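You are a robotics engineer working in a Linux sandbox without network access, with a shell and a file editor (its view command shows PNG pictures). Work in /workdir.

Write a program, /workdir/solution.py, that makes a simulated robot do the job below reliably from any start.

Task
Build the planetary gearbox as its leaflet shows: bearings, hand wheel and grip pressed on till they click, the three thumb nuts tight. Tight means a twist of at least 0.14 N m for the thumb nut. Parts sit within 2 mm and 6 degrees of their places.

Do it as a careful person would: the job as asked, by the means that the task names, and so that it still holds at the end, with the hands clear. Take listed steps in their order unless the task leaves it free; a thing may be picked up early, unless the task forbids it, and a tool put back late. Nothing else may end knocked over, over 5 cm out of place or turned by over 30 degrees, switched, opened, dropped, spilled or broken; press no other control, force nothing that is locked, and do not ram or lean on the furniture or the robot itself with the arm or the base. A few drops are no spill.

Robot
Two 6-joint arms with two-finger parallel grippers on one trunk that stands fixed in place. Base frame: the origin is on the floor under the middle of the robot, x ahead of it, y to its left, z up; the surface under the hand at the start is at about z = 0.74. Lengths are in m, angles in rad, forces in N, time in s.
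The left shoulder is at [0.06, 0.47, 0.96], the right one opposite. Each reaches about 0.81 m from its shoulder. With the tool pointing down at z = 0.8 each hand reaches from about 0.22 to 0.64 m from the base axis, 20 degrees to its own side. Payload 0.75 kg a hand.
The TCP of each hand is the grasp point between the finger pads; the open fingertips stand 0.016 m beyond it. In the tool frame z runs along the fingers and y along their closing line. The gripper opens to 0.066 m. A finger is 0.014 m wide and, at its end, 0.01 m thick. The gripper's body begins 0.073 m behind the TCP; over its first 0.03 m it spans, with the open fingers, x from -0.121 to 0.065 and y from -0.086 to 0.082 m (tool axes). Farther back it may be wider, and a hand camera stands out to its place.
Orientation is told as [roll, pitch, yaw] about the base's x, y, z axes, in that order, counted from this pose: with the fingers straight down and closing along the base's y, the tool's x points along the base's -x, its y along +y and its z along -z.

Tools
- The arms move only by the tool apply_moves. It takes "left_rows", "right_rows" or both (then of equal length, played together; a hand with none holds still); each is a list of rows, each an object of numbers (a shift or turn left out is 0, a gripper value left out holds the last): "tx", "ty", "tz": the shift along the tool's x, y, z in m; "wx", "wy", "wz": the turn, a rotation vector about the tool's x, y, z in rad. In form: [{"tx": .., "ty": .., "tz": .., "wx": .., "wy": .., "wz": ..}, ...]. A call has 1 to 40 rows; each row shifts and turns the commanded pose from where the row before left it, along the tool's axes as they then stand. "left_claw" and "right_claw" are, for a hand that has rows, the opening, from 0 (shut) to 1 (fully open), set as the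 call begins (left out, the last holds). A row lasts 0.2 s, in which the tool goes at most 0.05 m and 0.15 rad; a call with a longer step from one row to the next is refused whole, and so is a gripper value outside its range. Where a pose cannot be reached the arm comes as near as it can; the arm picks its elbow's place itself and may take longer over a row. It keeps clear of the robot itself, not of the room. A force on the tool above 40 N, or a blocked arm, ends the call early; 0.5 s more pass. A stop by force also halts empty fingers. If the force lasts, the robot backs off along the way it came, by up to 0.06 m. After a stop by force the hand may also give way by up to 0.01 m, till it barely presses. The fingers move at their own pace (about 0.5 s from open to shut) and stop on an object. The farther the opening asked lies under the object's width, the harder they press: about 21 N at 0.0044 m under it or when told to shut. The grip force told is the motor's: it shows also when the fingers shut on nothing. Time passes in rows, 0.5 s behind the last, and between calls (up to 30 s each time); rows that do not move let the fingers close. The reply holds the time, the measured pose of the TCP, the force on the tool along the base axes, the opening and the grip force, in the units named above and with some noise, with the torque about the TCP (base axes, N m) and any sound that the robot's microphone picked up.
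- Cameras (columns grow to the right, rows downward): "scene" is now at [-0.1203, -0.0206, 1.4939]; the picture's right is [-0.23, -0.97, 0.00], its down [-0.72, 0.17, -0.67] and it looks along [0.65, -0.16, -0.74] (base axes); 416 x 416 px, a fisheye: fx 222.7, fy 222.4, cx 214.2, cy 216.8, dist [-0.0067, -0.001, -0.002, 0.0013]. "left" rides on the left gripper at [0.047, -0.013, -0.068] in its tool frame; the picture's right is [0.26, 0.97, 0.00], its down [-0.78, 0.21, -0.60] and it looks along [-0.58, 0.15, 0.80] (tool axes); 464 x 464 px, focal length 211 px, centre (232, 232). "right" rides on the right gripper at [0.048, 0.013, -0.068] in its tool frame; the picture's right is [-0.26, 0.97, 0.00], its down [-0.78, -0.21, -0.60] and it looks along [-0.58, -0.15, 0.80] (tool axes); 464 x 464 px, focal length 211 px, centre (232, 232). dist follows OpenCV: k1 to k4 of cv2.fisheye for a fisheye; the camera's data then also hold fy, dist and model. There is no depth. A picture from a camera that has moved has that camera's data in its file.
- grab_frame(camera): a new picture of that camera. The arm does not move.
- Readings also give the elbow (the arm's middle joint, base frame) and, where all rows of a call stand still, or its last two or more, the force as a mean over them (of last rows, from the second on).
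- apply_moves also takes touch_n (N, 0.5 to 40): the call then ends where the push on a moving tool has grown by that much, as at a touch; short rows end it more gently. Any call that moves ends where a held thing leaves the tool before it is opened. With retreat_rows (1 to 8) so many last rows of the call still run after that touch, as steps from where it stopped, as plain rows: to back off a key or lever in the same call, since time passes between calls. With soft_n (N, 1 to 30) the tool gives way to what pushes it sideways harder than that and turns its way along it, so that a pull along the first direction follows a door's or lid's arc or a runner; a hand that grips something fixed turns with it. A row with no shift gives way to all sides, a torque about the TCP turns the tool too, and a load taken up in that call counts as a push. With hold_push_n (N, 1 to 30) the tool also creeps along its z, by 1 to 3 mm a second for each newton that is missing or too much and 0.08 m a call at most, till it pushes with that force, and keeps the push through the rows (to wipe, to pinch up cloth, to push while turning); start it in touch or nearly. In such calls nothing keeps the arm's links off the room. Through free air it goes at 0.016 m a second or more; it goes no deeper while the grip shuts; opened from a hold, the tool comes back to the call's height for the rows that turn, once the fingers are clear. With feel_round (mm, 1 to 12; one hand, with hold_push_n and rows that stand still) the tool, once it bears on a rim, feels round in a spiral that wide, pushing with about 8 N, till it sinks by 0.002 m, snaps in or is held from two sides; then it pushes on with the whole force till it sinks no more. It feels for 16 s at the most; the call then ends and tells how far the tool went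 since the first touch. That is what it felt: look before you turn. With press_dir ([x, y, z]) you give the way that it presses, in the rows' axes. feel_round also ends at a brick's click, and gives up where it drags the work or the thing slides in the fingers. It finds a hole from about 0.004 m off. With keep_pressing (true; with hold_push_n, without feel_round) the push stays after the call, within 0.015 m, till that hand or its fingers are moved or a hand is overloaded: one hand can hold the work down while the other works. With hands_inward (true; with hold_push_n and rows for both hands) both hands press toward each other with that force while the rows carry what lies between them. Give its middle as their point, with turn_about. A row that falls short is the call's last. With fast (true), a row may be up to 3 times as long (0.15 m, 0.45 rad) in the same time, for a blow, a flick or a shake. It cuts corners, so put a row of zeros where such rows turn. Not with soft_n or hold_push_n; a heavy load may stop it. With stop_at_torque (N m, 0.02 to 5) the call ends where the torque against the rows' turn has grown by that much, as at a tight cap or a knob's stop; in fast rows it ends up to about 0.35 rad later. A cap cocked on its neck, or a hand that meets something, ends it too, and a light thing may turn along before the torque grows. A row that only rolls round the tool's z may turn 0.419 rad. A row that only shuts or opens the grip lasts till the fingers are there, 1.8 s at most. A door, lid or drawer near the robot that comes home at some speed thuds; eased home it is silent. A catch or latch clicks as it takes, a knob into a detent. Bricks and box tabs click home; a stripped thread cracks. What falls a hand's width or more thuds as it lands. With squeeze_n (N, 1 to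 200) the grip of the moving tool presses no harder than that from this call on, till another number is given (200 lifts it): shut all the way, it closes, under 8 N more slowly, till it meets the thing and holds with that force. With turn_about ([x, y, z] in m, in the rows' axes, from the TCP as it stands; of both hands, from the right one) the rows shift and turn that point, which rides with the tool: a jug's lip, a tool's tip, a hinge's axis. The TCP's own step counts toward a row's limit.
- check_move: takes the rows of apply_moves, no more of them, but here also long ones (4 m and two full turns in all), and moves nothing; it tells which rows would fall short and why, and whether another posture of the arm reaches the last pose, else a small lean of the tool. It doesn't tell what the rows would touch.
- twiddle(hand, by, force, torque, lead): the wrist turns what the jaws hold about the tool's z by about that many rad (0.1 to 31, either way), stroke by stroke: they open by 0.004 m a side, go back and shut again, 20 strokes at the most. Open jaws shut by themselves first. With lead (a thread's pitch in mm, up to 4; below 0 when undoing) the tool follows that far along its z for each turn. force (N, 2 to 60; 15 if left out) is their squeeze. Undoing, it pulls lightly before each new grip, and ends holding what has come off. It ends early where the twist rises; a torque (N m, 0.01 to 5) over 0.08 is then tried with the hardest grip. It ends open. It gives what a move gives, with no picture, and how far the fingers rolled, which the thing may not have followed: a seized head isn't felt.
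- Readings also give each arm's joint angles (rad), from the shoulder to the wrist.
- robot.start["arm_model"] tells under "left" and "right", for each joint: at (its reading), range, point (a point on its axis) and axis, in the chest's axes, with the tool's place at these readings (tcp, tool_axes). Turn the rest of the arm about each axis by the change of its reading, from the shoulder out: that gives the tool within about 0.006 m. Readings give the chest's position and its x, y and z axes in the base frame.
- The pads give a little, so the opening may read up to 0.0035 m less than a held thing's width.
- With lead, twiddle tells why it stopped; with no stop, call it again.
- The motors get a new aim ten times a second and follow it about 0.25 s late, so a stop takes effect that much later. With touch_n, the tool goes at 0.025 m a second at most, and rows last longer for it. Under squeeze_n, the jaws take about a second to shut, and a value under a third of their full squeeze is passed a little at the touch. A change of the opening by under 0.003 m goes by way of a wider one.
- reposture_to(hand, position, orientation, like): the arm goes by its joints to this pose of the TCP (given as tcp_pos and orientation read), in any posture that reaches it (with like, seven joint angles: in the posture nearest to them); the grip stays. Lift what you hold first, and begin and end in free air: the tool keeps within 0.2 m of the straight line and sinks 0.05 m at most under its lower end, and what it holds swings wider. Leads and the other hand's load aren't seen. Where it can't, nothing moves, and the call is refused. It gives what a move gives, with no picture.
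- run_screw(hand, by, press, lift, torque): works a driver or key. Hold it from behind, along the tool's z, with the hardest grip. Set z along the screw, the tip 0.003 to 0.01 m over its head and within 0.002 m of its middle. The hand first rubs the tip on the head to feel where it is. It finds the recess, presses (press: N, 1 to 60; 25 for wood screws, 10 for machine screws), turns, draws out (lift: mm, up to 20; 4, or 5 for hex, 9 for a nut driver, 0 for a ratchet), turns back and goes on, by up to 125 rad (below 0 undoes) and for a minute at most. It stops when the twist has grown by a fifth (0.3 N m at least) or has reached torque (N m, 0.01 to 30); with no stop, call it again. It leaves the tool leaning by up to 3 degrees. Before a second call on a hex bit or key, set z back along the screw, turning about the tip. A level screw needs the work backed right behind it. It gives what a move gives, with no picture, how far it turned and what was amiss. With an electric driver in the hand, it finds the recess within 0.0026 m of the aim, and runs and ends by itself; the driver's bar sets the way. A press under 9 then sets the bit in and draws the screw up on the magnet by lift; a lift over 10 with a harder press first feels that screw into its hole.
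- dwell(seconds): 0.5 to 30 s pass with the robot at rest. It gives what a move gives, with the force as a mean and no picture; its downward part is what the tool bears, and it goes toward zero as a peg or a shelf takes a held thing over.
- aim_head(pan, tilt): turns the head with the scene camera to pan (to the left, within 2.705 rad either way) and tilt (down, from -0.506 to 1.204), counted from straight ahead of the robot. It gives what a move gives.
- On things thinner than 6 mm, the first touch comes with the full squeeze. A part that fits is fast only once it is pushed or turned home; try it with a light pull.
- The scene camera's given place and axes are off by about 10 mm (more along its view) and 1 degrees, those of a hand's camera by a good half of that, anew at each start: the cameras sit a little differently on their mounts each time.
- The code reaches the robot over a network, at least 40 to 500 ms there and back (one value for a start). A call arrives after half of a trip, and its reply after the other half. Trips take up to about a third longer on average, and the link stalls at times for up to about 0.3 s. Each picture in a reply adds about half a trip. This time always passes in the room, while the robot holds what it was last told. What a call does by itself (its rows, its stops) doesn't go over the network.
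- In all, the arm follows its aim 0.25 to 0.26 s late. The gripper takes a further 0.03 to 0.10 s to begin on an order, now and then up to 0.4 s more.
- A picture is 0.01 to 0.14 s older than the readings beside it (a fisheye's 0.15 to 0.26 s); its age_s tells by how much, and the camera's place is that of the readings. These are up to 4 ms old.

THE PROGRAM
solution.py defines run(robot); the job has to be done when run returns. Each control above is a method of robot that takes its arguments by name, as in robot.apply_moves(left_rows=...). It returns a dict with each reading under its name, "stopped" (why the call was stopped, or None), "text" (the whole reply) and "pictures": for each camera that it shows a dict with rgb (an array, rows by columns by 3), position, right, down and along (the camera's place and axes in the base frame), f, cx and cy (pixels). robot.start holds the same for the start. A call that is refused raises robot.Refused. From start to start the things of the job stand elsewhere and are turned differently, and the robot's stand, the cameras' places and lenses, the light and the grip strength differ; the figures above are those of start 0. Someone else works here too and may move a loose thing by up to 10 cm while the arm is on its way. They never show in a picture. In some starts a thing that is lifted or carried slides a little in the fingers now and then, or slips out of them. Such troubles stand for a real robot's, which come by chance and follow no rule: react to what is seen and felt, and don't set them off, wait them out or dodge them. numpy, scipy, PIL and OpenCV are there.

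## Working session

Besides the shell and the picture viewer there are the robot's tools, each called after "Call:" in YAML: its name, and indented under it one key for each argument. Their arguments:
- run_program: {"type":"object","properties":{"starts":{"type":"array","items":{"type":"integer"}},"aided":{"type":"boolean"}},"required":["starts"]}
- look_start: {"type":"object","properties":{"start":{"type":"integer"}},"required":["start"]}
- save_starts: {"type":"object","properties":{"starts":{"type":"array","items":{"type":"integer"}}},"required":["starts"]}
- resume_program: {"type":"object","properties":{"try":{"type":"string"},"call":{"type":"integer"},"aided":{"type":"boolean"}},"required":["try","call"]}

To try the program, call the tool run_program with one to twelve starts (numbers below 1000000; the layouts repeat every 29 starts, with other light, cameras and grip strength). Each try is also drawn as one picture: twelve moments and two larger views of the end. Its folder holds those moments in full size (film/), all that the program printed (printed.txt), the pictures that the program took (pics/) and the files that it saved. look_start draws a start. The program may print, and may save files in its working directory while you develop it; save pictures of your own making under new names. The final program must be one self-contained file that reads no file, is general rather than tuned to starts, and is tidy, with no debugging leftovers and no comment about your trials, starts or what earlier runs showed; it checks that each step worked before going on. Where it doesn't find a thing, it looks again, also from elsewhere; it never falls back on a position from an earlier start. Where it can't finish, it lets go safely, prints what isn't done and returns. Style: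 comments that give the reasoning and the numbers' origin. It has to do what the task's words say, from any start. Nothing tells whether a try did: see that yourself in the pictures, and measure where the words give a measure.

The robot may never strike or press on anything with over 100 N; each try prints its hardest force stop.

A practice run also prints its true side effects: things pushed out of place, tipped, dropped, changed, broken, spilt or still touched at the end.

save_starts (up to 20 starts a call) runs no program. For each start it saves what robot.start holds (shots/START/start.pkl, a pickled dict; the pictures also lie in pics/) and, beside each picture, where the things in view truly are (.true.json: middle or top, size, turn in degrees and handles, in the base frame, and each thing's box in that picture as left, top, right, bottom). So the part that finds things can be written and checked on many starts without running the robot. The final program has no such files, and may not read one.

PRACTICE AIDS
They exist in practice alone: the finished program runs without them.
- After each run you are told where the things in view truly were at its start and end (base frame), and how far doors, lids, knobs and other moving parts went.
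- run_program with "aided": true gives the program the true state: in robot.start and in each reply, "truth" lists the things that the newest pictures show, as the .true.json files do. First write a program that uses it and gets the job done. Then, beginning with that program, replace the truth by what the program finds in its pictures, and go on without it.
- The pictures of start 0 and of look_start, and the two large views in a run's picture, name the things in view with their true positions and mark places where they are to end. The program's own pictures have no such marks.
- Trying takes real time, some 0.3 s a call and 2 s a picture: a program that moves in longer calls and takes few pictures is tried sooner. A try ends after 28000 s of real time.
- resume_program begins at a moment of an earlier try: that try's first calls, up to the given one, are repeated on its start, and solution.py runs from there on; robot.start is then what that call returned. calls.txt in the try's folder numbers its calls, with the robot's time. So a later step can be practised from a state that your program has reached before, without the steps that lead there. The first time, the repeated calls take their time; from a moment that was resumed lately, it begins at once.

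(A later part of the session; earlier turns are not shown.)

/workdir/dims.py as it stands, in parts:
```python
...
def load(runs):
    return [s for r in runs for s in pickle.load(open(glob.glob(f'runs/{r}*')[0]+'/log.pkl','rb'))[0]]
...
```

```bash
cd /workdir && cat src/c_vision.py src/d_shapes.py src/e_calib.py src/f_plan.py
```

```text
# ---------------------------------------------------------------- pictures and the fit of a shape to their edges

FOCAL, CENTRE, SIZE = 210.9, 231.5, 464  # hand cameras; the centre counted from the first pixel's middle


def pixels(points):
    """Where points given in a hand camera's frame appear."""
    return points[..., :2] / np.maximum(points[..., 2:], 0.004) * FOCAL + CENTRE


def sample(image, uv):
    uv = np.asarray(uv, np.float32)
    flat = uv.reshape(1, -1, 2) if uv.ndim < 3 else uv
    values = cv2.remap(image, flat[..., 0], flat[..., 1], cv2.INTER_LINEAR)
    return values.reshape(uv.shape[:-1] + image.shape[2:])


class Shape:
    """Edge points of a thing, with upright solid or hollow cylinders that may hide them. Built in mm."""

    def __init__(self):
        self.points, self.tangents, self.tags = np.zeros((0, 3)), np.zeros((0, 3)), np.zeros(0, int)
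        self.limbs, self.solids, self.count = [], [], 0

    def add(self, points, tangents):
        self.points = np.vstack([self.points, np.asarray(points) * MM])
        self.tangents = np.vstack([self.tangents, tangents])
        self.tags = np.r_[self.tags, np.full(len(points), self.count)]
        self.count += 1

    def line(self, a, b, n):
        a, b = np.array(a, float), np.array(b, float)
        self.add(a + np.outer((np.arange(n) + 0.5) / n, b - a), np.tile((b - a) / np.linalg.norm(b - a), (n, 1)))

    def circle(self, radius, z, n, at=(0, 0)):
        angle = np.arange(n) * 2 * np.pi / n
        self.add(np.c_[polar(radius, angle) + at, np.full(n, z)], np.c_[polar(1, angle + np.pi / 2), np.zeros(n)])

    def limb(self, radius, low, high, n, at=(0, 0)):
        """The two lines along which a cylinder's side turns away from the eye."""
        self.limbs.append((np.array(at) * MM, radius * MM, (low + (high - low) * (np.arange(n) + 0.5) / n) * MM,
                           self.count))
        self.count += 1

    def solid(self, radius, low, high, bore=0, at=(0, 0)):
        self.solids.append(np.array([*at, low, high, radius, bore]) * MM)

    def edges(self, eye):
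        points, tangents, tags = [self.points], [self.tangents], [self.tags]
        for at, radius, heights, tag in self.limbs:
            spread = np.arccos(min(1.0, radius / np.linalg.norm(eye[:2] - at)))
            for side in (-1, 1):
                foot = at + polar(radius, heading(eye[:2] - at) + side * spread)
                points.append(np.c_[np.tile(foot, (len(heights), 1)), heights])
                tangents.append(np.tile(-side * UP, (len(heights), 1)))
                tags.append(np.full(len(heights), tag))
        return np.vstack(points), np.vstack(tangents), np.concatenate(tags)

    def hides(self, points, eye):
        """Which points' rays to the eye pass through a solid (shrunk by 0.1 mm, to spare its own edges)."""
        if not self.solids:
            return np.zeros(len(points), bool)
        x, y, low, high, radius, bore = np.array(self.solids).T
        ray = (eye - points)[:, :, None] + 1e-9
        ends = (low + 0.1 * MM - points[:, 2:]) / ray[:, 2], (high - 0.1 * MM - points[:, 2:]) / ray[:, 2]
        enter, leave = np.clip(np.minimum(*ends), 0, 1), np.clip(np.maximum(*ends), 0, 1)
        x, y = points[:, :1] - x, points[:, 1:2] - y
        closest = np.clip(-(x * ray[:, 0] + y * ray[:, 1]) / (ray[:, 0] ** 2 + ray[:, 1] ** 2), enter, leave)
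        first, least, last = (np.hypot(x + t * ray[:, 0], y + t * ray[:, 1]) for t in (enter, closest, leave))
        return ((leave > enter) & (least < radius - 0.05 * MM) & (np.maximum(first, last) > bore + 0.05 * MM)).any(1)


class Fit:
    """A fitted pose, the information that the picture gave about it, and the share of edges that agree."""

    def __init__(self, pose, information, share, seen):
        self.pose, self.information, self.share, self.seen = pose, information, share, seen


class Picture:
    """A hand camera's picture, with the camera's pose and a mask of what the fingers cover."""

    def __init__(self, rgb, camera, covered):
        self.rgb, self.camera, self.covered = rgb, camera, covered
        self.smooth = cv2.GaussianBlur(rgb.astype(np.float32), (0, 0), 0.6)
        self.slope = [cv2.Scharr(self.smooth, -1, *order) / 32 for order in ((1, 0), (0, 1))]

    def project(self, points):
        return pixels(carry(inv(self.camera), points))

    def clear(self, uv):
        index = np.clip(np.round(uv).astype(int), 0, SIZE - 1)
        return (np.abs(uv - CENTRE) < CENTRE - 4).all(-1) & (self.covered[index[..., 1], index[..., 0]] == 0)

    def trace(self, X, points, tangents):
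        """The pixels of a shape's edge points and the edges' normals there."""
        uv = self.project(carry(X, points))
        along = self.project(carry(X, points + 0.1 * MM * tangents)) - uv
        along /= np.linalg.norm(along, axis=1, keepdims=True) + 1e-12
        return uv, np.c_[-along[:, 1], along[:, 0]]

    def visible(self, shape, X, others=()):
        """The edge points that neither the shape itself, the others (shape, pose) nor the fingers hide."""
        eye = self.camera[:3, 3]
        points, tangents, tags = shape.edges(carry(inv(X), eye))
        world = carry(X, points)
        keep = self.clear(self.project(world))
        for other, Y in ((shape, X), *others):
            keep[keep] = ~other.hides(carry(inv(Y), world[keep]), carry(inv(Y), eye))
        return points[keep], tangents[keep], tags[keep]

    def seek(self, uv, normals, reach, colour=None):
        """The offset to the likeliest edge along each normal, and its weight (0 where there is none).

        With a colour, only edges across which that mix of red, green and blue rises count."""
        steps = np.arange(-reach - 1, reach + 1.1, 0.5)
        path = uv[:, None] + steps[:, None] * normals[:, None]
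        change = sample(self.slope[0], path) * normals[:, None, :1] + sample(self.slope[1], path) * normals[:, None, 1:]
        size = np.sqrt(np.square(change).mean(2)) if colour is None else np.maximum(change @ colour, 0)
        inner = size[:, 2:-2]
        peak = (inner >= size[:, 1:-3]) & (inner > size[:, 3:-1]) & (inner > 2.5)  # 2.5: above the grain
        score = peak * inner / (inner + 12) * np.exp(-0.5 * (steps[2:-2] / (0.55 * reach)) ** 2)
        best, row = score.argmax(1) + 2, np.arange(len(uv))
        before, top, after = size[row, best - 2], size[row, best], size[row, best + 2]
        fine = np.clip(0.5 * (before - after) / np.minimum(before - 2 * top + after, -1e-6), -0.6, 0.6)
        return steps[best] + fine, np.where(score.max(1) > 0, top / (top + 12), 0)

    def fit(self, shape, X, trust, reaches=(6, 4, 3, 2, 2), others=(), colour=None, guess=None):
        """Draw the shape from X onto the picture's edges; trust is the information behind guess (X if None)."""
        guess = X if guess is None else guess
        for reach in reaches:
            points, tangents, _ = self.visible(shape, X, others)
            if len(points) < 8:
                return Fit(X, np.zeros((6, 6)), 0.0, 0)
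            uv, normals = self.trace(X, points, tangents)
            offset, strength = self.seek(uv, normals, reach, colour)
            found = uv + offset[:, None] * normals
            for _ in range(3):
                uv, normals = self.trace(X, points, tangents)
                miss = ((found - uv) * normals).sum(1)
                J = self.sensitivity(X, points, normals)
                weight = strength / (1 + (miss / (0.28 * reach)) ** 2) / 0.4 ** 2  # an edge is good to 0.4 px
                information = J.T @ (J * weight[:, None])
                X = nudge(X, np.linalg.solve(information + trust, J.T @ (weight * miss) + trust @ gap(guess, X)))
        return Fit(X, information, np.mean((np.abs(miss) < 0.8) & (strength > 0)), len(points))

    def sensitivity(self, X, points, normals):
        """How far each edge point's pixel moves along its normal for each part of a nudge of X."""
        world = carry(X, points)
        local = carry(inv(self.camera), world)
        push = np.c_[normals, -(normals * local[:, :2]).sum(1) / local[:, 2]] * FOCAL / local[:, 2:]
        push = push @ self.camera[:3, :3].T
        return np.c_[np.cross(world - X[:3, 3], push), push]


# ---------------------------------------------------------------- the fingers as their camera sees them
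# Measured in pictures at several openings: the tip is an edge from x = -0.7 to 9.3 mm at z = 16 mm, and the
# two outlines that show run back from its ends with these slopes.

TIP_NEAR, TIP_FAR = np.array([9.3, 0.5, 16]), np.array([-0.7, 0, 16])
RUN_NEAR, RUN_FAR = np.array([0.1674, 0.519, -1]), np.array([-0.3612, 0.0984, -1])
BRIGHT = np.ones(3) / 3


def finger_shape(width):
    shape = Shape()
    for side in (-1, 1):
        mirror, half = np.array([1, side, 1]), np.array([0, width / MM / 2, 0])
        for a, b, n in ((TIP_NEAR + 0.2 * (TIP_FAR - TIP_NEAR), TIP_NEAR + 0.8 * (TIP_FAR - TIP_NEAR), 4),
                        (TIP_FAR + 2 * RUN_FAR, TIP_FAR + 46 * RUN_FAR, 24),
                        (TIP_NEAR + 19 * RUN_NEAR, TIP_NEAR + 2 * RUN_NEAR, 14)):
            shape.line(*[(end + half) * mirror for end in (a, b)[::side]], n)
    return shape


def finger_mask(mount, width, margin=3):
    blade = [TIP_NEAR, TIP_FAR, TIP_FAR + 70 * RUN_FAR, TIP_NEAR + 50 * RUN_NEAR, (17.6, 3, -34), (-26, 40, -54)]
    root = [(16, 3, -22), (16, 22, -16), (17, 45, -30), (19, 50, -54), (19, 4, -54), (-26, 50, -54), (-26, 7, -54)]
    mask = np.zeros((SIZE, SIZE), np.uint8)
    for side in (-1, 1):
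        for corners in (blade, root):
            corners = (np.array(corners) * MM + [0, width / 2, 0]) * [1, side, 1]
            cv2.fillConvexPoly(mask, cv2.convexHull(np.round(pixels(carry(inv(mount), corners))).astype(np.int32)), 1)
    return cv2.dilate(mask, np.ones((2 * margin + 1,) * 2, np.uint8))


def sight_fingers(rgb, mount, width):
    """The tool's pose in a picture whose camera is put at the given mount, which may be 15 mm off.

    The fingers have windows with edges much like their outline. Only beside the outline is it bright, and
    several guesses are followed up, of which the one that agrees best wins."""
    picture, shape = Picture(rgb, mount, np.zeros((SIZE, SIZE), np.uint8)), finger_shape(width)
    grey = np.sqrt(cv2.GaussianBlur(picture.smooth.mean(2), (0, 0), 1.5) + 1)
    shifts = np.mgrid[-15:15.1:1.5, -15:15.1:1.5, -15:15.1:1.5].reshape(3, -1).T * MM
    normals = picture.trace(np.eye(4), shape.points, shape.tangents)[1]
    uv = picture.project(shape.points + shifts[:, None])
    score, fits = (sample(grey, uv + 4 * normals) - sample(grey, uv - 4 * normals)).sum(1), []
    for _ in range(16):
        best = shifts[score.argmax()]
        score[np.linalg.norm(shifts - best, axis=1) < 3.1 * MM] = -np.inf
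        fits.append(picture.fit(shape, shift(*best), weights(0.012, 0.012, 0.012, 0.01, 0.01, 0.01), (8, 5, 3, 2),
                                colour=BRIGHT, guess=np.eye(4)))
    return max(fits, key=lambda fit: fit.share)


# ---------------------------------------------------------------- the parts (mm, measured in close pictures)

TABLE, MAT = 0.740, 0.748
POSTS = polar(37.5, np.arange(3) * 2 * np.pi / 3)


def base_shape():
    shape = Shape()
    shape.circle(75, 12, 120)
    shape.circle(75, 2, 60)
    shape.solid(75, 0, 12)
    for post in POSTS:
        shape.limb(3.45, 15, 58, 10, post)
        shape.circle(3.2, 61, 14, post)
        shape.solid(3.4, 12, 61, at=post)
    shape.circle(3.5, 19.6, 12)
    return shape


# ---------------------------------------------------------------- calibration

def root(information, floor):
    """The matrix that scales a pose's error to unit size, given its information and a floor under its spread."""
    spread = np.linalg.inv(information + weights(1, 1, 1, 0.1, 0.1, 0.1)) + np.diag(np.square(floor))
    return np.linalg.cholesky(np.linalg.inv(spread)).T


def calibrate(arms, fingers, sightings, base, known=1):
    """Fit both arms' joint offsets, sag and camera mounts, and the base's place, to all sightings.

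    fingers: for each arm, the camera's pose that a Fit of its fingers began from, and that Fit.
    sightings: (arm, joint readings, the camera's pose then assumed, the Fit of the base)."""
    mounts = [inv(fit.pose) @ mount for mount, fit in fingers]
    finger_scales = [root(fit.information, [0.004] * 3 + [0.4 * MM] * 3) for _, fit in fingers]
    scales = [root(fit.information, [0.003] * 3 + [0.4 * MM] * 3) for *_, fit in sightings]
    spread = np.r_[np.tile([0.04] * 6 + [0.02] * 2 + [0.03] * 3 + [0.01] * 3, 2), known * 30, known, known]

    def apply(x):
        for arm, mount, part in zip(arms, mounts, x[:28].reshape(2, 14)):
            arm.offsets, arm.sag, arm.mount = part[:6], part[6:8], nudge(np.eye(4), part[8:]) @ mount
        return nudge(base, [0, 0, x[28], x[29], x[30], 0])

    def misses(x):
        place = apply(x)
        parts = [scale @ gap(mount @ inv(arm.mount), fit.pose)
                 for arm, (mount, fit), scale in zip(arms, fingers, finger_scales)]
        parts += [scale @ gap(camera @ inv(arm.actual(q) @ arm.mount) @ place, fit.pose)
                  for (arm, q, camera, fit), scale in zip(sightings, scales)]
        return np.r_[np.concatenate(parts), x / spread]

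    result = least_squares(misses, np.zeros(31), x_scale=0.01, loss="soft_l1", f_scale=2, ftol=1e-4)
    return apply(result.x), np.sqrt(np.square(result.fun[12:-31].reshape(-1, 6)).mean(1))


def sight_base(picture, shape, X, sweep):
    """Fit the base after sweeping the camera's aim by up to that many rad for the dark disc's rim."""
    grey = np.log(cv2.GaussianBlur(picture.smooth.mean(2), (0, 0), 1.5) + 10)
    slope = [cv2.Scharr(grey, -1, *order) / 32 * (picture.covered == 0) for order in ((1, 0), (0, 1))]
    rim, seen = shape.tags == 0, inv(picture.camera) @ X
    normals = picture.trace(X, shape.points[rim], shape.tangents[rim])[1]
    aims = np.arange(-sweep, sweep, 0.007)
    tries = np.array([turn(0, a) @ turn(1, b) @ shift(*(k * seen[:3, 3])) @ seen
                      for a in aims for b in aims for k in (-0.07, -0.035, 0, 0.035, 0.07)])
    uv = pixels(shape.points[rim] @ tries[:, :3, :3].transpose(0, 2, 1) + tries[:, None, :3, 3])
    score = np.clip(sample(slope[0], uv) * normals[:, 0] + sample(slope[1], uv) * normals[:, 1], -0.02, 0.06).sum(1)
    return picture.fit(shape, picture.camera @ tries[score.argmax()], weights(0.06, 0.06, 0.1, 0.02, 0.02, 0.02),
                       (10, 8, 6, 5, 4, 3, 2, 2))


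# ---------------------------------------------------------------- room for the hand

PAD = np.array([3.0, 0, 10]) * MM  # the middle of the patch with which the fingertips hold a thing


def hand_points(width):
    """Points on the fingers (as seen, and at least 14 by 10 mm) and on the gripper's body, in the tool's frame."""
    points = [(x, side * (width / MM / 2 + y), 16 - back)
              for back in (0, 5, 11, 18, 26, 36, 48, 62) for side in (-1, 1)
              for x in np.linspace(min(-7, -0.7 - 0.361 * back), 9.3 + 0.167 * back, 4)
              for y in np.linspace(0, max(10, 0.52 * back), 3)]
    body = [(x, y, -73) for x in np.linspace(-121, 65, 9) for y in np.linspace(-86, 82, 8)]
    return np.array(points) * MM, np.array(body) * MM


def room(points, columns):
    """The least distance of points from columns (x, y, radius, bore, top) that stand on the table."""
    x, y, radius, bore, top = np.array(columns).T
    out = np.hypot(points[:, :1] - x, points[:, 1:2] - y)
    return np.maximum(np.maximum(out - radius, np.where(bore > 0, bore - out, -1)), points[:, 2:] - top).min()


def hold(point, yaw, pitch, floor):
    """The tool, in a part's frame, with its pads at that point, or as near as keeps the tips above floor."""
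    X = hand_pose(point, yaw, pitch) @ shift(*-PAD)
    lowest = carry(X, np.array([[-7, 0, 16], [9.3, 0, 16]]) * MM)[:, 2].min()
    return raised(X, max(0.0, floor - lowest))
```

```bash
cd /workdir && cat exp.py solution.py dev.py
```

```text
from dev import *
class LogLink(Link):
    def __init__(s,robot): super().__init__(robot); s.n=0; s.truth=robot.start.get('truth'); s.shots=[]; s.trace=[]
    def call(s,name,**k):
        r=super().call(name,**k); s.n+=1
        if r.get('truth'): s.truth=r['truth']
        s.trace.append((name,k,{a:b for a,b in r.items() if a not in('pictures','truth','arm_model')}))
        extra=[l for l in r['text'].split('\n') if not l.startswith(('left_','right_','time','chest','head','stops so','left joints','right joints'))]
        if name!='grab_frame' and (r['stopped'] or len(extra)>0) and (r['stopped'] or extra!=getattr(s,'ex',None)): print('  [%d]'%s.n,name,r['stopped'],extra)
        s.ex=extra
        return r
class Exp:
    def __init__(s,robot,state=None):
        s.link=LogLink(robot); s.sh=base_shape()
        if state:
            st=pickle.load(open(state,'rb')); s.arms=[]
            for d in st['arms']:
                a=Arm.__new__(Arm); a.__dict__.update(d); a.link=s.link; s.arms.append(a)
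            s.__dict__.update(st['vars']); s.link.n=st['n']
        else: s.arms=[Arm(s.link,x) for x in('left','right')]; s.T=list(robot.start.get('truth') or [])
        s.L,s.R=s.arms
    def save(s):
        pickle.dump(dict(n=s.link.n,arms=[{k:v for k,v in a.__dict__.items() if k!='link'} for a in s.arms],vars={k:v for k,v in s.__dict__.items() if k in('B','T','keep')}),open('state%d.pkl'%s.link.n,'wb')); print('saved',s.link.n,'t',s.link.reply['time'])
    def end(s): pickle.dump((s.link.shots,s.link.trace),open('log.pkl','wb'))
    def pic(s,a,tag=''):
        p=a.look(); s.link.shots.append(dict(tag=tag,n=s.link.n,side=a.side,rgb=p.rgb,camera=p.camera,mount=a.mount,tool=a.tool,width=a.width,truth=s.link.truth,q=a.joints,B=getattr(s,'B',None))); return p
    def near(s,name,p): 
        return min([t for t in s.link.truth if name in t['name']],key=lambda t:np.linalg.norm(np.array(t['centre'][:2])-p[:2]),default=None)
    def show(s,a,name,p,tag=''):
        s.pic(a,tag); t=s.near(name,np.array(p)); print(s.link.n,tag,t and (t['centre'],t['yaw'],t['tilt']),'tool',(a.tool[:3,3]*1e3).round(1),'w',a.width); return t
    def az(s,a,p): return heading(np.array(p)[:2]-a.shoulder[:2])
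    def park(s,a):
        p=[.33,-.4*a.sense,.98]; a.travel(hand_pose(p,s.az(a,p),.3),.95)
    def calib(s):
        b=[t for t in s.T if t['name']=='gearbox base'][0]; B=shift(*b['centre'][:2],MAT)@turn(2,np.radians(b['yaw']+90)); F=[];V=[]
        s.park(s.R)
        for a in s.arms:
            Q=[]
            for dy,dp,roll,d in[(0,0,-1.1,.2),(-.5,.3,-.5,.17),(0,.5,0,.24),(0,0,0,.17),(.5,.3,.5,.22),(0,0,1.1,.18),(.3,.15,-.3,.26),(-.3,.1,.6,.2)]:
                for pitch in np.arange(0,1,.05):
                    X=hand_pose([0,0,0],s.az(a,B[:3,3])+dy,pitch)@turn(2,roll); ray=np.array([0,-.48,1]); ray/=np.linalg.norm(ray)
                    X[:3,3]=B[:3,3]+[0,0,.02]-carry(X@a.mount,ray*d)
                    if pitch>=dp and a.reaches(X,.35): break
                X[2,3]=max(X[2,3],.85); a.follow([X]); s.link.call('dwell',seconds=.5); Q.append((s.pic(a,'cal').rgb,a.joints)); merge(s)
            f=sight_fingers(np.mean([r for r,q in Q],0),a.mount,a.width); F.append((a.mount,f)); a.mount=inv(f.pose)@a.mount; V+=[(a,r,q) for r,q in Q]; s.park(a)
        for sweep in(.14,0):
            S=[]
            for a,r,q in V:
                pic=a.picture(r,q,.066); f=sight_base(pic,s.sh,B,sweep) if sweep else pic.fit(s.sh,B2,weights(.015,.015,.015,.005,.005,.005),(5,4,3,2,2))
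                if f.share>.6:S.append((a,q,pic.camera,f))
            B2,r=calibrate(s.arms,F,S,B,.0002); print('cal',len(S),gap(B2,B)*1e3,r)
        s.B=B2
        for a in s.arms: print(a.offsets*1e3,a.sag*1e3)
    def push(s,a,f,n=5,**k):
        z=a.tool[:3,3].copy(); r=a.press(f,n,**k); print('   push',f,k,'moved',(a.tool[:3,3]-z)*1e3,'F',r[a.side+'_ft_force'],'t',r['time']); return r
def guard(f):
    def run(robot):
        import sys
        box=[]; sys.stdout=open('out.txt','w',buffering=1)
        try: f(robot,box)
        except Exception: print(traceback.format_exc()[-900:])
        if box: box[0].end()
        sys.stdout=sys.__stdout__
    return run
SPEC={'sun':(.004,.052,.03),'planet':(.021,.008,.002),'bearing':(.011,.005,.0),'spacer':(.007,.009,.003),'nut':(.0125,.008,.002),'wheel':(.027,.006,.002),'grip':(.008,.014,.004)}
def columns(e,skip=None):
    C=[]
    for t in e.T:
        if t is skip: continue
        x,y=t['centre'][:2]; r=max(t['size'][:2])/2; top=t['foot_top_z'][1]
        if 'base' in t['name']: C+=[(x,y,r,0,.76)]+[(*p[:2],.004,0,.809) for p in carry(e.B,np.c_[POSTS*MM,np.zeros(3)])]
        elif 'sun' in t['name']: C+=[(x,y,r,0,top-.054),(x,y,.004,0,top)]
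        elif 'ring' in t['name'][:5]: C+=[(x,y,r,.053,top)]
        else: C+=[(x,y,r,0,top)]
    return C
def tpose(t): return shift(*t['centre'][:2],t['foot_top_z'][0])
def best_yaw(e,a,P,G,width,C,heights=(0,.06)):
    out=[]
    for dy in np.arange(-1.5,1.51,.1):
        X=P@turn(2,e.az(a,P[:3,3])+dy)@G
        if all(a.reaches(raised(X,h),.3) for h in heights):
            f,b=hand_points(width); out.append((min(room(carry(X,np.vstack([f,b])),C),.006)-.002*abs(dy),X))
    return max(out,key=lambda o:o[0]) if out else (-1,None)
def refresh(e,t,p):
    u=e.near(t['name'],np.array(p))
    if u and np.linalg.norm(np.array(u['centre'][:2])-p[:2])<.03: t.update(u)
def pick(e,a,t,X,w,tag):
    c=t['centre']; a.travel(raised(X,.05),.92,w); m=a.arrive(raised(X,.022),.0007); e.show(a,t['name'],c,tag+' hover')
    a.lower(X[2,3]); a.grip(0,3); u=e.show(a,t['name'],c,tag+' shut'); print('   miss',m*1e3,'at grasp',gap(X,a.tool)*1e3); H=inv(a.tool)@tpose(u)
    T0=a.tool; a.rise(.05); u=e.show(a,t['name'],c,tag+' lifted'); print('   rise',gap(a.tool,T0)*1e3,'in hand',H[:3,3]*1e3,(inv(a.tool)@shift(*u['centre'])@inv(shift(*u['centre']))@tpose(u))[:3,3]*1e3); H[1,3]=0; return H
def plan(e,t,kind,targets,arms=None,pitches=np.arange(0,.75,.1)):
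    r,h,fl=SPEC[kind]; C=columns(e,t); w=min(2*r+.012,.066)
    for pitch in pitches:
        G=hold([0,0,h],0,pitch,fl)
        for a in arms or e.arms:
            s,X=best_yaw(e,a,tpose(t),G,w,C)
            for P in targets:
                C2=[c for c in C if np.hypot(c[0]-P[0,3],c[1]-P[1,3])>.003 or c[2]>.05]
                s2,Y=best_yaw(e,a,P,G,2*r+.008,C2)
                if s>0 and s2>0: print('plan',kind,a.side,'pitch',pitch,s,s2); return a,X,Y,P,w
def merge(e):
    for t in e.link.truth:
        if t['size'][0]<.16 and t['centre'][2]<.85 and -.45<t['centre'][1]<.6 and not any(u['name']==t['name'] and np.linalg.norm(np.array(u['centre'])-t['centre'])<.01 for u in e.T): e.T.append(t)
def posts(e,z): return [shift(*p) for p in carry(e.B,np.c_[POSTS*MM,np.full(3,z)])]
def carry_to(e,a,t,H,Y,P,top,off=(0,0),tag=''):
    "hover with the part's foot 5 mm above top"
    X=Y.copy(); X[:3,3]+=P[:3,3]+[*off,0]-(Y@H)[:3,3]; Xh=raised(X,top+.005-P[2,3])
    a.travel(raised(Xh,.025),.92); m=a.arrive(Xh); u=e.show(a,t['name'],P[:3,3],tag+' above'); print('   target',P[:3,3]*1e3,'miss',m*1e3); return X
def leave(e,a,t,P,w,tag=''):
    a.grip(w,2); T0=a.tool; e.show(a,t['name'],P[:3,3],tag+' open'); a.rise(.06); print('   rise',gap(a.tool,T0)*1e3); e.show(a,t['name'],P[:3,3],tag+' left'); refresh(e,t,P[:3,3])
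import dims
SH={'three':dims.carrier([15.3,10.5,7.3,11.3,4.5,5,4,10]),'wheel':dims.wheel([27,10,3,17,3.8,22,3])}
def carry_to(e,a,t,H,Y,P,top,off=(0,0),tag='',gap_=.011):
    X=Y.copy(); X[:3,3]+=P[:3,3]+[*off,0]-(Y@H)[:3,3]; Xh=raised(X,top+gap_-P[2,3])
    a.travel(raised(Xh,.025),.93); m=a.arrive(Xh); u=e.show(a,t['name'],P[:3,3],tag+' above'); print('   target',P[:3,3]*1e3,'miss',m*1e3); return X
def snap_in(e,a,t,P,X,top,w,force=12,narrow=.0115):
    a.grip(w,2); e.show(a,t['name'],P[:3,3],'open'); z=top+a.tool[2,3]-carry(a.tool,np.array([[-7,0,16],[9.3,0,16]])*MM)[:,2].min()
    Z=X.copy(); Z[2,3]=z+.012; a.follow([Z]); a.grip(narrow,2); a.lower(z+.003); print('   before press',gap(X,a.tool)*1e3)
    e.push(a,force,8); e.show(a,t['name'],P[:3,3],'pressed')
def use(e,a):
    for o in e.arms:
        if o is not a and o.tool[2,3]<.95: e.park(o)
def bearing(e,t,free,top):
    a,X,Y,P,w=plan(e,t,'bearing',[raised(f,.007) for f in free]); P=raised(P,-.007); use(e,a)
    H=pick(e,a,t,X,w,'bearing'); X=carry_to(e,a,t,H,Y,P,top,tag='bearing'); a.lower(X[2,3]+top-P[2,3]+.002); e.push(a,3,5); e.show(a,'bearing',P[:3,3],'on post'); a.lower(X[2,3]+.011); e.show(a,'bearing',P[:3,3],'down')
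    snap_in(e,a,t,P,X,P[2,3]+.0095,.028); leave(e,a,t,P,.02,'bearing'); e.save(); return P
def spacer(e,t,free,top):
    a,X,Y,P,w=plan(e,t,'spacer',free); use(e,a)
    H=pick(e,a,t,X,w,'spacer'); X=carry_to(e,a,t,H,Y,P,top,tag='spacer'); a.lower(X[2,3]+top-P[2,3]+.002); e.push(a,3,5); e.show(a,'spacer',P[:3,3],'on post'); a.lower(X[2,3]+.004); e.push(a,3,4); leave(e,a,t,P,.022,'spacer'); e.save(); return P
import sys; sys.path.insert(0,'/workdir')
from exp import *
@guard
def run(robot,box):
    e=Exp(robot,'/workdir/runs/014_start0/state228.pkl'); box.append(e)
    free=[f for f in posts(e,.019) if f[1,3]<.12]
    for t in sorted([t for t in e.T if 'bearing' in t['name'] and t['centre'][1]<0],key=lambda t:-t['centre'][1])[:2]:
        P=bearing(e,t,free,.809); free=[f for f in free if np.linalg.norm(f-P)>.001]
    a=e.L; t=[t for t in e.T if t['name']=='ring gear'][0]; use(e,a)
    G=shift(y=.061)@hold([0,0,.008],0,0,.002); X=tpose(t)@turn(2,e.az(a,t['centre']))@G
    H=pick(e,a,t,X,.03,'ring'); H=inv(a.tool)@tpose(e.near('ring gear',np.array(t['centre']))); print(H[:3,3]); e.save()
    P=raised(shift(*e.B[:3,3]),.012); yaws=heading(e.B[:,0])+np.pi/3+np.arange(3)*2*np.pi/3-np.pi/2; yaw=min(yaws,key=lambda y:abs(wrap(y-e.az(a,P[:3,3])))); Y=P@turn(2,yaw)@G
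    X=carry_to(e,a,t,H,Y,P,.774,tag='ring'); a.lower(X[2,3]+.016); e.push(a,3,10); e.show(a,'ring gear',P[:3,3],'pushed'); leave(e,a,t,P,.025,'ring'); e.save()
    free=posts(e,.0275)
    for t in sorted([t for t in e.T if 'spacer' in t['name']],key=lambda t:-t['centre'][1])[:3]:
        P=spacer(e,t,free,.809); free=[f for f in free if f is not P]
    a=e.L; use(e,a); t=[t for t in e.T if 'three' in t['name']][0]; C=tpose(t)@turn(2,np.radians(t['yaw']+90))@shift(x=-.0094)
    p=C[:3,3]+[-.02,.04,.1]; a.travel(hand_pose(p,e.az(a,p),.4),.93,.066); f=e.pic(a,'carrier').fit(SH['three'],C,weights(.005,.005,.05,.003,.003,.001)); print(gap(f.pose,C)*1e3,f.share); merge(e); print([(t['name'],t['centre'],t['yaw']) for t in e.link.truth]); e.keep=f.pose; e.save()
import glob,pickle,os,time,traceback
exec(''.join(open(f).read() for f in sorted(glob.glob('/workdir/src/*.py'))))
np.set_printoptions(precision=2,suppress=True,linewidth=220)
```

```bash
cd /workdir && ls runs | tail -8; cat tr.py shots_view.py; sed -n 178,192p runs/013_start0/calls.txt | cut -c1-260; echo; sed -n 180,193p runs/014_start0/calls.txt | cut -c1-260; head -30 runs/014_start0/out.txt
```

```text
010_start1
010_start8
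011_start1
011_start8
012_start0
013_start0
014_start0
015_start0
from dev import *
import sys
run=sorted(glob.glob('/workdir/runs/'+sys.argv[1]+'*'))[0]; shots,T=pickle.load(open(run+'/log.pkl','rb')); n0=int(sys.argv[2])
for i,(n,k,r) in enumerate(T):
    if int(sys.argv[3])<=n0+i+1<=int(sys.argv[4]) and n!='grab_frame':
        s='left' if 'left_rows' in k or k.get('hand')=='left' else 'right'
        print(n0+i+1,n,s[0],len(k.get(s+'_rows',[])),{a:b for a,b in k.items() if 'rows' not in a and a not in('position','orientation','like','hand','press_dir')},r['time'],r[s+'_tcp_pos'],r[s+'_orientation'],r[s+'_ft_force'],r[s+'_grip_width'],[l for l in r['text'].split('\n') if not l.startswith(('left','right','time','chest','head','stops so'))])
import sys,pickle,cv2,numpy as np,glob
# shots_view.py run cols size half n1 n2 ...  (call numbers; a:b ranges) crop around the finger tips, rotated
run=sorted(glob.glob('/workdir/runs/'+sys.argv[1]+'*'))[0]; cols,S,h=map(int,sys.argv[2:5])
shots=pickle.load(open(run+'/log.pkl','rb'))[0]; sel=[]
for a in sys.argv[5:]:
    lo,hi=(a.split(':')*2)[:2]; sel+=[s for s in shots if int(lo)<=s['n']<=int(hi)]
ims=[]
for s in sel:
    im=s['rgb'][...,::-1]
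    if h<232: cy=max(h,150 if h>100 else 180); im=im[cy-h:cy+h,232-h:232+h]
    im=np.ascontiguousarray(cv2.resize((255*(im/255.)**.8).astype(np.uint8),(S,S),interpolation=cv2.INTER_CUBIC)[::-1,::-1]); cv2.putText(im,'%d %s %s'%(s['n'],s['side'][0],s['tag']),(3,12),0,.45,(0,255,0),1); ims.append(im)
while len(ims)%cols: ims.append(ims[0]*0)
cv2.imwrite('/workdir/v/a.png',np.vstack([np.hstack(ims[r:r+cols]) for r in range(0,len(ims),cols)]))
178 336.8 s grab_frame
179 340.0 s apply_moves
180 340.4 s grab_frame
181 342.5 s apply_moves
182 344.0 s apply_moves
183 344.4 s grab_frame
184 346.3 s apply_moves
185 346.8 s grab_frame

180 332.2 s grab_frame
181 334.3 s apply_moves
182 335.8 s apply_moves
183 336.2 s grab_frame
184 338.1 s apply_moves
185 338.4 s grab_frame
186 341.6 s apply_moves
187 342.7 s reposture_to
188 344.6 s apply_moves
189 347.6 s apply_moves
190 350.7 s apply_moves
191 351.1 s grab_frame
192 353.0 s apply_moves
193 354.7 s apply_moves
plan bearing left pitch 0.2 0.004999999999999997 0.004800000000000002
191 bearing hover ([0.405, -0.034, 0.758], -89.0, 0) tool [405.9 -33.9 794.2] w 0.0335
194 bearing shut ([0.406, -0.033, 0.759], -90.0, 0) tool [406.  -33.1 770.9] w 0.0209
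   miss [ 2.56  0.31  0.21 -0.03 -0.55  0.3 ] at grasp [-2.31 -1.6  -6.11 -0.17 -1.32  1.66]
196 bearing lifted ([0.406, -0.033, 0.808], -90.0, 0) tool [406.5 -32.8 820.4] w 0.0209
   rise [-2.2  -0.2   3.43  0.53  0.3  49.51] in hand [ 3.18  0.08 15.55] [ 3.44 -0.41 15.  ]
204 bearing above ([0.338, 0.147, 0.815], -147.0, 0) tool [336.9 147.  829.7] w 0.0209
   target [337.29 147.45 767.  ] miss [2.35 1.9  1.47 0.44 0.39 0.19]
207 on post ([0.338, 0.147, 0.799], -147.0, 1) tool [337.3 147.7 812.9] w 0.0209
   push 3 {} moved [  0.19   0.13 -21.08] F [2.7, -2.0, 6.6] t 383.1
209 pushed ([0.338, 0.147, 0.778], -147.0, 1) tool [337.4 147.8 791.8] w 0.0209
211 open ([0.338, 0.147, 0.773], -147.0, 0) tool [337.5 148.  791.4] w 0.0278
214 narrow ([0.338, 0.147, 0.773], -147.0, 0) tool [338.  147.4 807. ] w 0.0106
   push 5 {} moved [ 1.86 -5.98 -4.65] F [-3.8, 0.3, 6.8] t 392.6
216 pressed ([0.338, 0.147, 0.773], -147.0, 0) tool [339.8 141.4 802.4] w 0.012
  [217] apply_moves None ['heard: snap']
   push 10 {} moved [  0.98  -1.67 -10.41] F [-6.8, 2.5, 19.3] t 395.7
218 pressed ([0.338, 0.147, 0.772], -147.0, 0) tool [340.8 139.7 792. ] w 0.0126
   push 15 {} moved [ 0.1 -0.1  0. ] F [-6.2, 4.3, 18.9] t 398.8
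220 pressed ([0.338, 0.147, 0.772], -147.0, 0) tool [340.9 139.6 792. ] w 0.0126
   push 20 {} moved [ 0.43 -0.18  0.1 ] F [-7.4, 6.2, 22.7] t 401.9
222 pressed ([0.338, 0.147, 0.772], -147.0, 0) tool [341.3 139.4 792.1] w 0.0128
   push 25 {} moved [ 0.52 -0.16 -0.02] F [-8.2, 8.8, 29.3] t 405.1
224 pressed ([0.339, 0.147, 0.772], -146.0, 0) tool [341.9 139.3 792. ] w 0.0136
226 bearing open ([0.339, 0.147, 0.772], -146.0, 0) tool [341.7 139.2 792.7] w 0.0199
   rise [ 2.52  3.55 -5.8  -1.17 -0.54 49.74]
228 bearing left ([0.338, 0.147, 0.772], -148.0, 0) tool [340.6 138.6 842.5] w 0.02
saved 228 t 410.8
plan bearing right pitch 0.2 0.0059999999999999975 0.005000000000000002
236 bearing hover ([0.406, -0.091, 0.758], -89.0, 0) tool [405.5 -89.  793.5] w 0.0337
```

```bash
cd /workdir && cat runs/013_start0/out.txt | cut -c1-200 | tail -60; cat dims.py
```

```text
from dev import *
from ev import overlay
def tube(s,r,b,z0,z1,n=36,at=(0,0),low=True):
    s.circle(r,z1,n,at); s.limb(r,z0+.5,z1-.5,max(2,int((z1-z0)/2)),at); s.solid(r,z0,z1,b,at)
    if low: s.circle(r,z0,n,at)
def carrier(p):
    hub,boss,arm,pock,hole,bore,floor,h=p; s=Shape(); tube(s,hub,pock,0,h,36); s.circle(pock,h,30); s.circle(bore,floor,14); s.solid(hub,0,floor,bore)
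    for k,post in enumerate(POSTS):
        tube(s,boss,hole,0,h,28,post); s.circle(hole,h,14,post); u=post/37.5; v=np.array([-u[1],u[0]])
        for sg in(-1,1):
            for z in(0,h): s.line([*(u*15+sg*arm*v),z],[*(u*28+sg*arm*v),z],6)
        for d in(16,19,22,25,28): s.solid(7,0,h,at=u*d)
    return s
def wheel(p):
    r,h,sq,R,pr,pt,ptr=p; s=Shape(); tube(s,r,0,0,h,60); c=np.array([[1,1],[-1,1],[-1,-1],[1,-1]])*sq
    for k in range(4): s.line([*c[k],h],[*c[k-1],h],3)
    s.circle(pr,h,12,(R,0)); s.limb(pr,h+1,20,5,(R,0)); s.circle(ptr,pt,12,(R,0)); s.solid(3.5,h,21,at=(R,0)); return s
def teeth(s,root,tip,wr,wm,z0,z1,n=15):
    for k in range(n):
        R=turn(2,k*2*np.pi/n)
        for sg in(-1,1):
            for z in(z0,z1):
                s.line(carry(R,np.array([root+.5,sg*wr,z])),carry(R,np.array([18.75,sg*wm,z])),1); s.line(carry(R,np.array([18.75,sg*wm,z])),carry(R,np.array([tip,sg*.3,z])),1)
        s.solid(1.5,z0,z1,at=R[:2,0]*17); s.solid(1.3,z0,z1,at=R[:2,0]*19)
def planet(p):
    root,pock,bore,floor,tip,wr,wm,z1,z0=p; s=Shape(); s.circle(root,14,30); s.circle(pock,14,40); s.circle(bore,floor,20); s.solid(root,0,14,pock); s.solid(root,0,floor,bore); teeth(s,root,tip,wr,wm,z0,z1); return s
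def sun(p):
    root,sh,top,sq,neck,tip,wr,wm,z1,z0=p; s=Shape(); s.circle(root,14,30); s.solid(root,0,14); s.limb(sh,16,56,14); s.solid(sh,14,neck); s.circle(sh,neck,10); c=np.array([[1,1],[-1,1],[-1,-1],[1,-1]])*sq
    for k in range(4): s.line([*c[k],top],[*c[k-1],top],3); s.line([*c[k],neck+1],[*c[k],top-1],3)
    s.solid(sq,neck,top); teeth(s,root,tip,wr,wm,z0,z1); return s
def bearing(p):
    r,so,si,b,h=p; s=Shape(); tube(s,r,b,0,h,30); s.circle(so,h,30); s.circle(si,h,20); s.circle(b,h,14); return s
def spacer(p):
    r,b,h=p; s=Shape(); tube(s,r,b,0,h,24); s.circle(b,h,14); return s
def nut(p):
    r,b,h=p; s=Shape(); tube(s,r,b,0,h,40); s.circle(b,h,16); return s
def ring(p):
    r,root,tip,z1=p; s=Shape(); s.circle(r,14,120); s.circle(r,0,90); s.solid(r,0,14,57)
    for k in range(45):
        R=turn(2,k*2*np.pi/45)
        for sg in(-1,1): s.line(carry(R,np.array([root,sg*2.3,z1])),carry(R,np.array([tip,sg*.6,z1])),2)
    return s
M={'three':(carrier,[15,10.5,7,11.3,4.6,5,4,10]),'hand wheel':(wheel,[27,10,3,17,3.8,22,3]),'planet':(planet,[15.6,11.3,5,8,21,1.7,1.6,12.5,1.5]),'sun':(sun,[15.6,4,68,2.8,60,21,1.7,1.6,12.5,1.5]),'ball':(bearing,[11,9.5,5.8,4.2,7]),'spacer':(spacer,[7,4.4,16]),'thumb':(nut,[12.3,4.3,14]),'ring':(ring,[68,59,54,13])}
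def load(runs):
    return [s for r in runs for s in pickle.load(open(glob.glob(f'runs/{r}*')[0]+'/log.pkl','rb'))[0]]
def pic(s): return Picture(s['rgb'],s['camera'],finger_mask(s['mount'],s['width']))
def refine(make,p,items,iters=6,step=.01,trust=weights(.005,.005,.2,.002,.002,.0005),damp=4.):
    p=np.array(p,float)
    for it in range(iters):
        s=make(p); S=[make(p+step*e) for e in np.eye(len(p))]; A=np.eye(len(p))*damp; b=np.zeros(len(p)); rs=[]
        for d in items:
            P=d['pic']; f=P.fit(s,d['X'],trust,(3,2) if it<2 else (2,),guess=d['X0']); d['X']=X=f.pose; d['share']=f.share
            eye=carry(inv(X),P.camera[:3,3]); pts,T,I=s.edges(eye); v=P.clear(P.project(carry(X,pts)))&~s.hides(pts,eye)
            uv,n=P.trace(X,pts[v],T[v]); r,wt=P.seek(uv,n,2); J=P.sensitivity(X,pts[v],n)
            K=np.array([((P.project(carry(X,q.edges(eye)[0][v]))-uv)*n).sum(1)/step for q in S]).T
            w=wt/(1+(r/.6)**2)/.16; Hi=np.linalg.inv(J.T@(J*w[:,None])+trust); B=K.T@(J*w[:,None])
            A+=K.T@(K*w[:,None])-B@Hi@B.T; b+=K.T@(w*r)-B@Hi@(J.T@(w*r)+trust@gap(d['X0'],X)); rs.append(np.c_[I[v],r,wt])
        p=p+np.linalg.solve(A,b)*1.3
    print(p,'share',np.mean([d['share'] for d in items]).round(2),'+-',np.sqrt(np.diag(np.linalg.inv(A))))
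    return p
def sheet(make,p,items,cols=5,S=310):
    s=make(p); out=[]
    for d in items:
        P=d['pic']; pts=P.visible(s,d['X'])[0]; uv=P.project(carry(d['X'],pts)); c=((uv.min(0)+uv.max(0))/2).astype(int); h=int(np.ptp(uv,axis=0).max()*.6+4)
        out.append(cv2.resize(overlay(P.rgb,[uv],(c[0]-h,c[1]-h,c[0]+h,c[1]+h),S/2/h,.8),(S,S)))
    return out
def save(out,cols=5):
    while len(out)%cols: out.append(out[0]*0)
    cv2.imwrite('v/a.png',np.vstack([np.hstack(out[r:r+cols]) for r in range(0,len(out),cols)]))
if __name__=='__main__':
    shots=[s for s in load(['013','014']) if s['tag']!='cal']; out=[]
    for name,(make,p) in M.items():
        items=[]
        for s in shots:
            for t in s['truth']:
                if t['name'].startswith(name) and t['foot_top_z'][0]<.757 and t['tilt']<2:
                    X=shift(*t['centre'][:2],t['foot_top_z'][0])@turn(2,np.radians(t['yaw'])); P=pic(s); c=carry(inv(s['camera']),X[:3,3])
                    if c[2]>.03 and np.linalg.norm(c)<(.3 if name in('three','ring','hand wheel') else .17) and P.clear(pixels(c)) and len(items)<14:
                        sh=make(p); per={'three':2*np.pi/3,'hand wheel':2*np.pi,'planet':2*np.pi/15,'sun':2*np.pi/15,'ring':2*np.pi/45}.get(name,0)
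                        C=[X@turn(2,a) for a in (np.arange(4)*np.pi/2 if per>1 else np.arange(4)*per/4 if per else [0])]
                        if name=='three': C+=[Y@shift(x=-.0094) for Y in C]
                        F=[P.fit(sh,Y,weights(.005,.005,.05,.002,.002,.001),(4,3,2)) for Y in C]; k=np.argmax([f.share for f in F]); f=F[k]
                        if f.seen>20: items.append(dict(pic=P,X=f.pose,X0=C[k],k=k))
        print(name,len(items),[int(d['k']) for d in items])
        if items: p=refine(make,p,items); out+=sheet(make,p,sorted(items,key=lambda d:np.linalg.norm((inv(d['pic'].camera)@d['X'])[:3,3]))[:3])
    save(out)cat: runs/013_start0/out.txt: No such file or directory
```

```bash
cd /workdir && ls runs/014_start0 runs/014_start0/film runs/014_start0/pics | head -60; python3 - <<'E'
import pickle,glob
for run in ('013','014'):
    shots,T=pickle.load(open(glob.glob(f'runs/{run}*')[0]+'/log.pkl','rb'))
    for s in (shots[-3:] if run=='013' else shots[:2]):
        print(run,s['n'],s['tag'],[(t['name'][:6],t['centre'],t['tilt']) for t in s['truth'] if t['name'][:3] in('sun','pla')])
E
tail -30 runs/013_start0/printed.txt | cut -c1-200
```

```text
runs/014_start0:
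calls.txt
film
film.png
log.pkl
out.txt
pics
printed.txt
solution.py
state228.pkl
state270.pkl
state306.pkl
state318.pkl
state333.pkl

runs/014_start0/film:
00_0s.png
01_23s.png
02_55s.png
03_79s.png
04_111s.png
05_137s.png
06_183s.png
07_232s.png
08_292s.png
09_362s.png
10_479s.png
11_587s.png

runs/014_start0/pics:
222_left.json
222_left.png
229_left.json
229_left.png
232_left.json
232_left.png
234_left.json
234_left.png
243_left.json
243_left.png
246_left.json
246_left.png
249_left.json
249_left.png
251_left.json
251_left.png
254_left.json
254_left.png
256_left.json
256_left.png
258_left.json
258_left.png
260_left.json
260_left.png
262_left.json
262_left.png
265_left.json
265_left.png
267_left.json
267_left.png
013 180 pushed [('sun ge', [0.337, 0.11, 0.794], 0), ('planet', [0.305, 0.092, 0.767], 0), ('planet', [0.339, 0.147, 0.767], 0), ('planet', [0.371, 0.09, 0.767], 0)]
013 183 planet open [('sun ge', [0.337, 0.11, 0.794], 0), ('planet', [0.305, 0.092, 0.767], 0), ('planet', [0.339, 0.147, 0.767], 0), ('planet', [0.371, 0.09, 0.767], 0)]
013 185 planet left [('sun ge', [0.337, 0.11, 0.794], 0), ('planet', [0.305, 0.092, 0.767], 0), ('planet', [0.339, 0.147, 0.767], 0), ('planet', [0.371, 0.09, 0.767], 0)]
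014 191 bearing hover [('sun ge', [0.319, 0.108, 0.798], 20), ('planet', [0.304, 0.091, 0.779], 19), ('planet', [0.339, 0.149, 0.767], 0), ('planet', [0.371, 0.091, 0.767], 0)]
014 194 bearing shut [('sun ge', [0.319, 0.108, 0.798], 20), ('planet', [0.304, 0.091, 0.779], 19), ('planet', [0.339, 0.149, 0.767], 0), ('planet', [0.371, 0.091, 0.767], 0)]
145 planet above planet gear ([0.339, 0.148, 0.819], 61.0, 1, [0.812, 0.826]) tool [337.38 148.45 831.56] w 0.0409 F [1.3, -2.8, 5.7]
   target [337.29 147.45 760.  ] miss [-2.81  2.76 -2.32 -0.39 -0.31 -0.03]
147 planet on post planet ([0.339, 0.147, 0.782], 61.0, 0, [0.775, 0.79]) tool [337.03 148.07 795.67] w 0.0404 F [2.0, -3.4, 5.5]
145.0
   push 4 {} moved [  1.1   -0.03 -16.19] F [-0.7, 1.8, 13.2] t 282.0
149 pushed planet ([0.339, 0.147, 0.767], 61.0, 0, [0.76, 0.774]) tool [338.13 148.04 779.48] w 0.0404 F [-0.7, 1.8, 13.2]
   push 4 {} moved [-0.09  0.   -0.  ] F [-1.1, 1.7, 8.8] t 284.5
152 planet open planet gear ([0.339, 0.147, 0.767], 61.0, 0, [0.76, 0.774]) tool [338.31 148.4  779.54] w 0.0498 F [-0.7, 1.6, -0.3]
   rise [ 10.62  11.79 -10.62  -3.66   3.24  52.94]
154 planet left planet gear ([0.339, 0.147, 0.767], 61.0, 0, [0.76, 0.774]) tool [334.65 151.65 832.48] w 0.0498 F [-2.2, 0.6, -7.9]
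139.0
saved 154 t 289.2
plan planet left pitch 0.0 0.0059999999999999975 0.001999999999999999
162 planet hover planet gear ([0.32, -0.041, 0.755], 6.0, 0, [0.748, 0.762]) tool [322.01 -43.91 787.74] w 0.0535 F [-2.8, 3.9, 3.9]
166 planet shut planet gear ([0.321, -0.041, 0.755], 6.0, 0, [0.748, 0.762]) tool [322.05 -43.4  763.36] w 0.0407 F [-7.8, 15.9, 3.3]
   miss [-0.7  -0.3   0.24 -0.65  0.24  0.26] at grasp [ 1.32  0.43 -0.06 -0.69 -0.27  2.64]
168 planet lifted planet gear ([0.322, -0.042, 0.807], 6.0, 0, [0.8, 0.814]) tool [323.39 -44.69 814.77] w 0.0407 F [-2.1, 3.2, -7.5]
   rise [-1.34 -3.77 -4.67  1.34 -1.28 51.41] in hand [ 2.64  0.15 15.36] [ 3.09 -0.07 14.76]
176 planet above planet gear ([0.37, 0.091, 0.819], 18.0, 1, [0.812, 0.826]) tool [370.76  88.83 828.76] w 0.0407 F [2.0, -3.2, 6.0]
   target [369.26  90.91 760.  ] miss [-7.14  2.62  3.79  0.17  0.04  0.6 ]
178 planet on post planet ([0.37, 0.091, 0.783], 18.0, 1, [0.776, 0.79]) tool [371.46  89.07 793.83] w 0.0407 F [1.6, -3.4, 5.0]
139.0
   push 4 {} moved [  0.53  -0.41 -17.28] F [-0.2, -0.8, 9.8] t 340.0
180 pushed planet ([0.371, 0.09, 0.767], 18.0, 0, [0.76, 0.774]) tool [371.99  88.67 776.55] w 0.0407 F [-0.2, -0.8, 9.8]
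   push 4 {} moved [0. 0. 0.] F [0.9, -0.5, 7.9] t 342.5
183 planet open planet gear ([0.371, 0.09, 0.767], 18.0, 0, [0.76, 0.774]) tool [371.49  88.73 775.68] w 0.05 F [-5.1, 6.1, 6.3]
   rise [ 8.7  14.1  -5.18 -1.19  4.47 52.17]
185 planet left planet gear ([0.371, 0.09, 0.767], 18.0, 0, [0.76, 0.774]) tool [370.3   93.21 827.85] w 0.0499 F [-1.6, 1.2, -7.8]
139.0
saved 185 t 346.3
```

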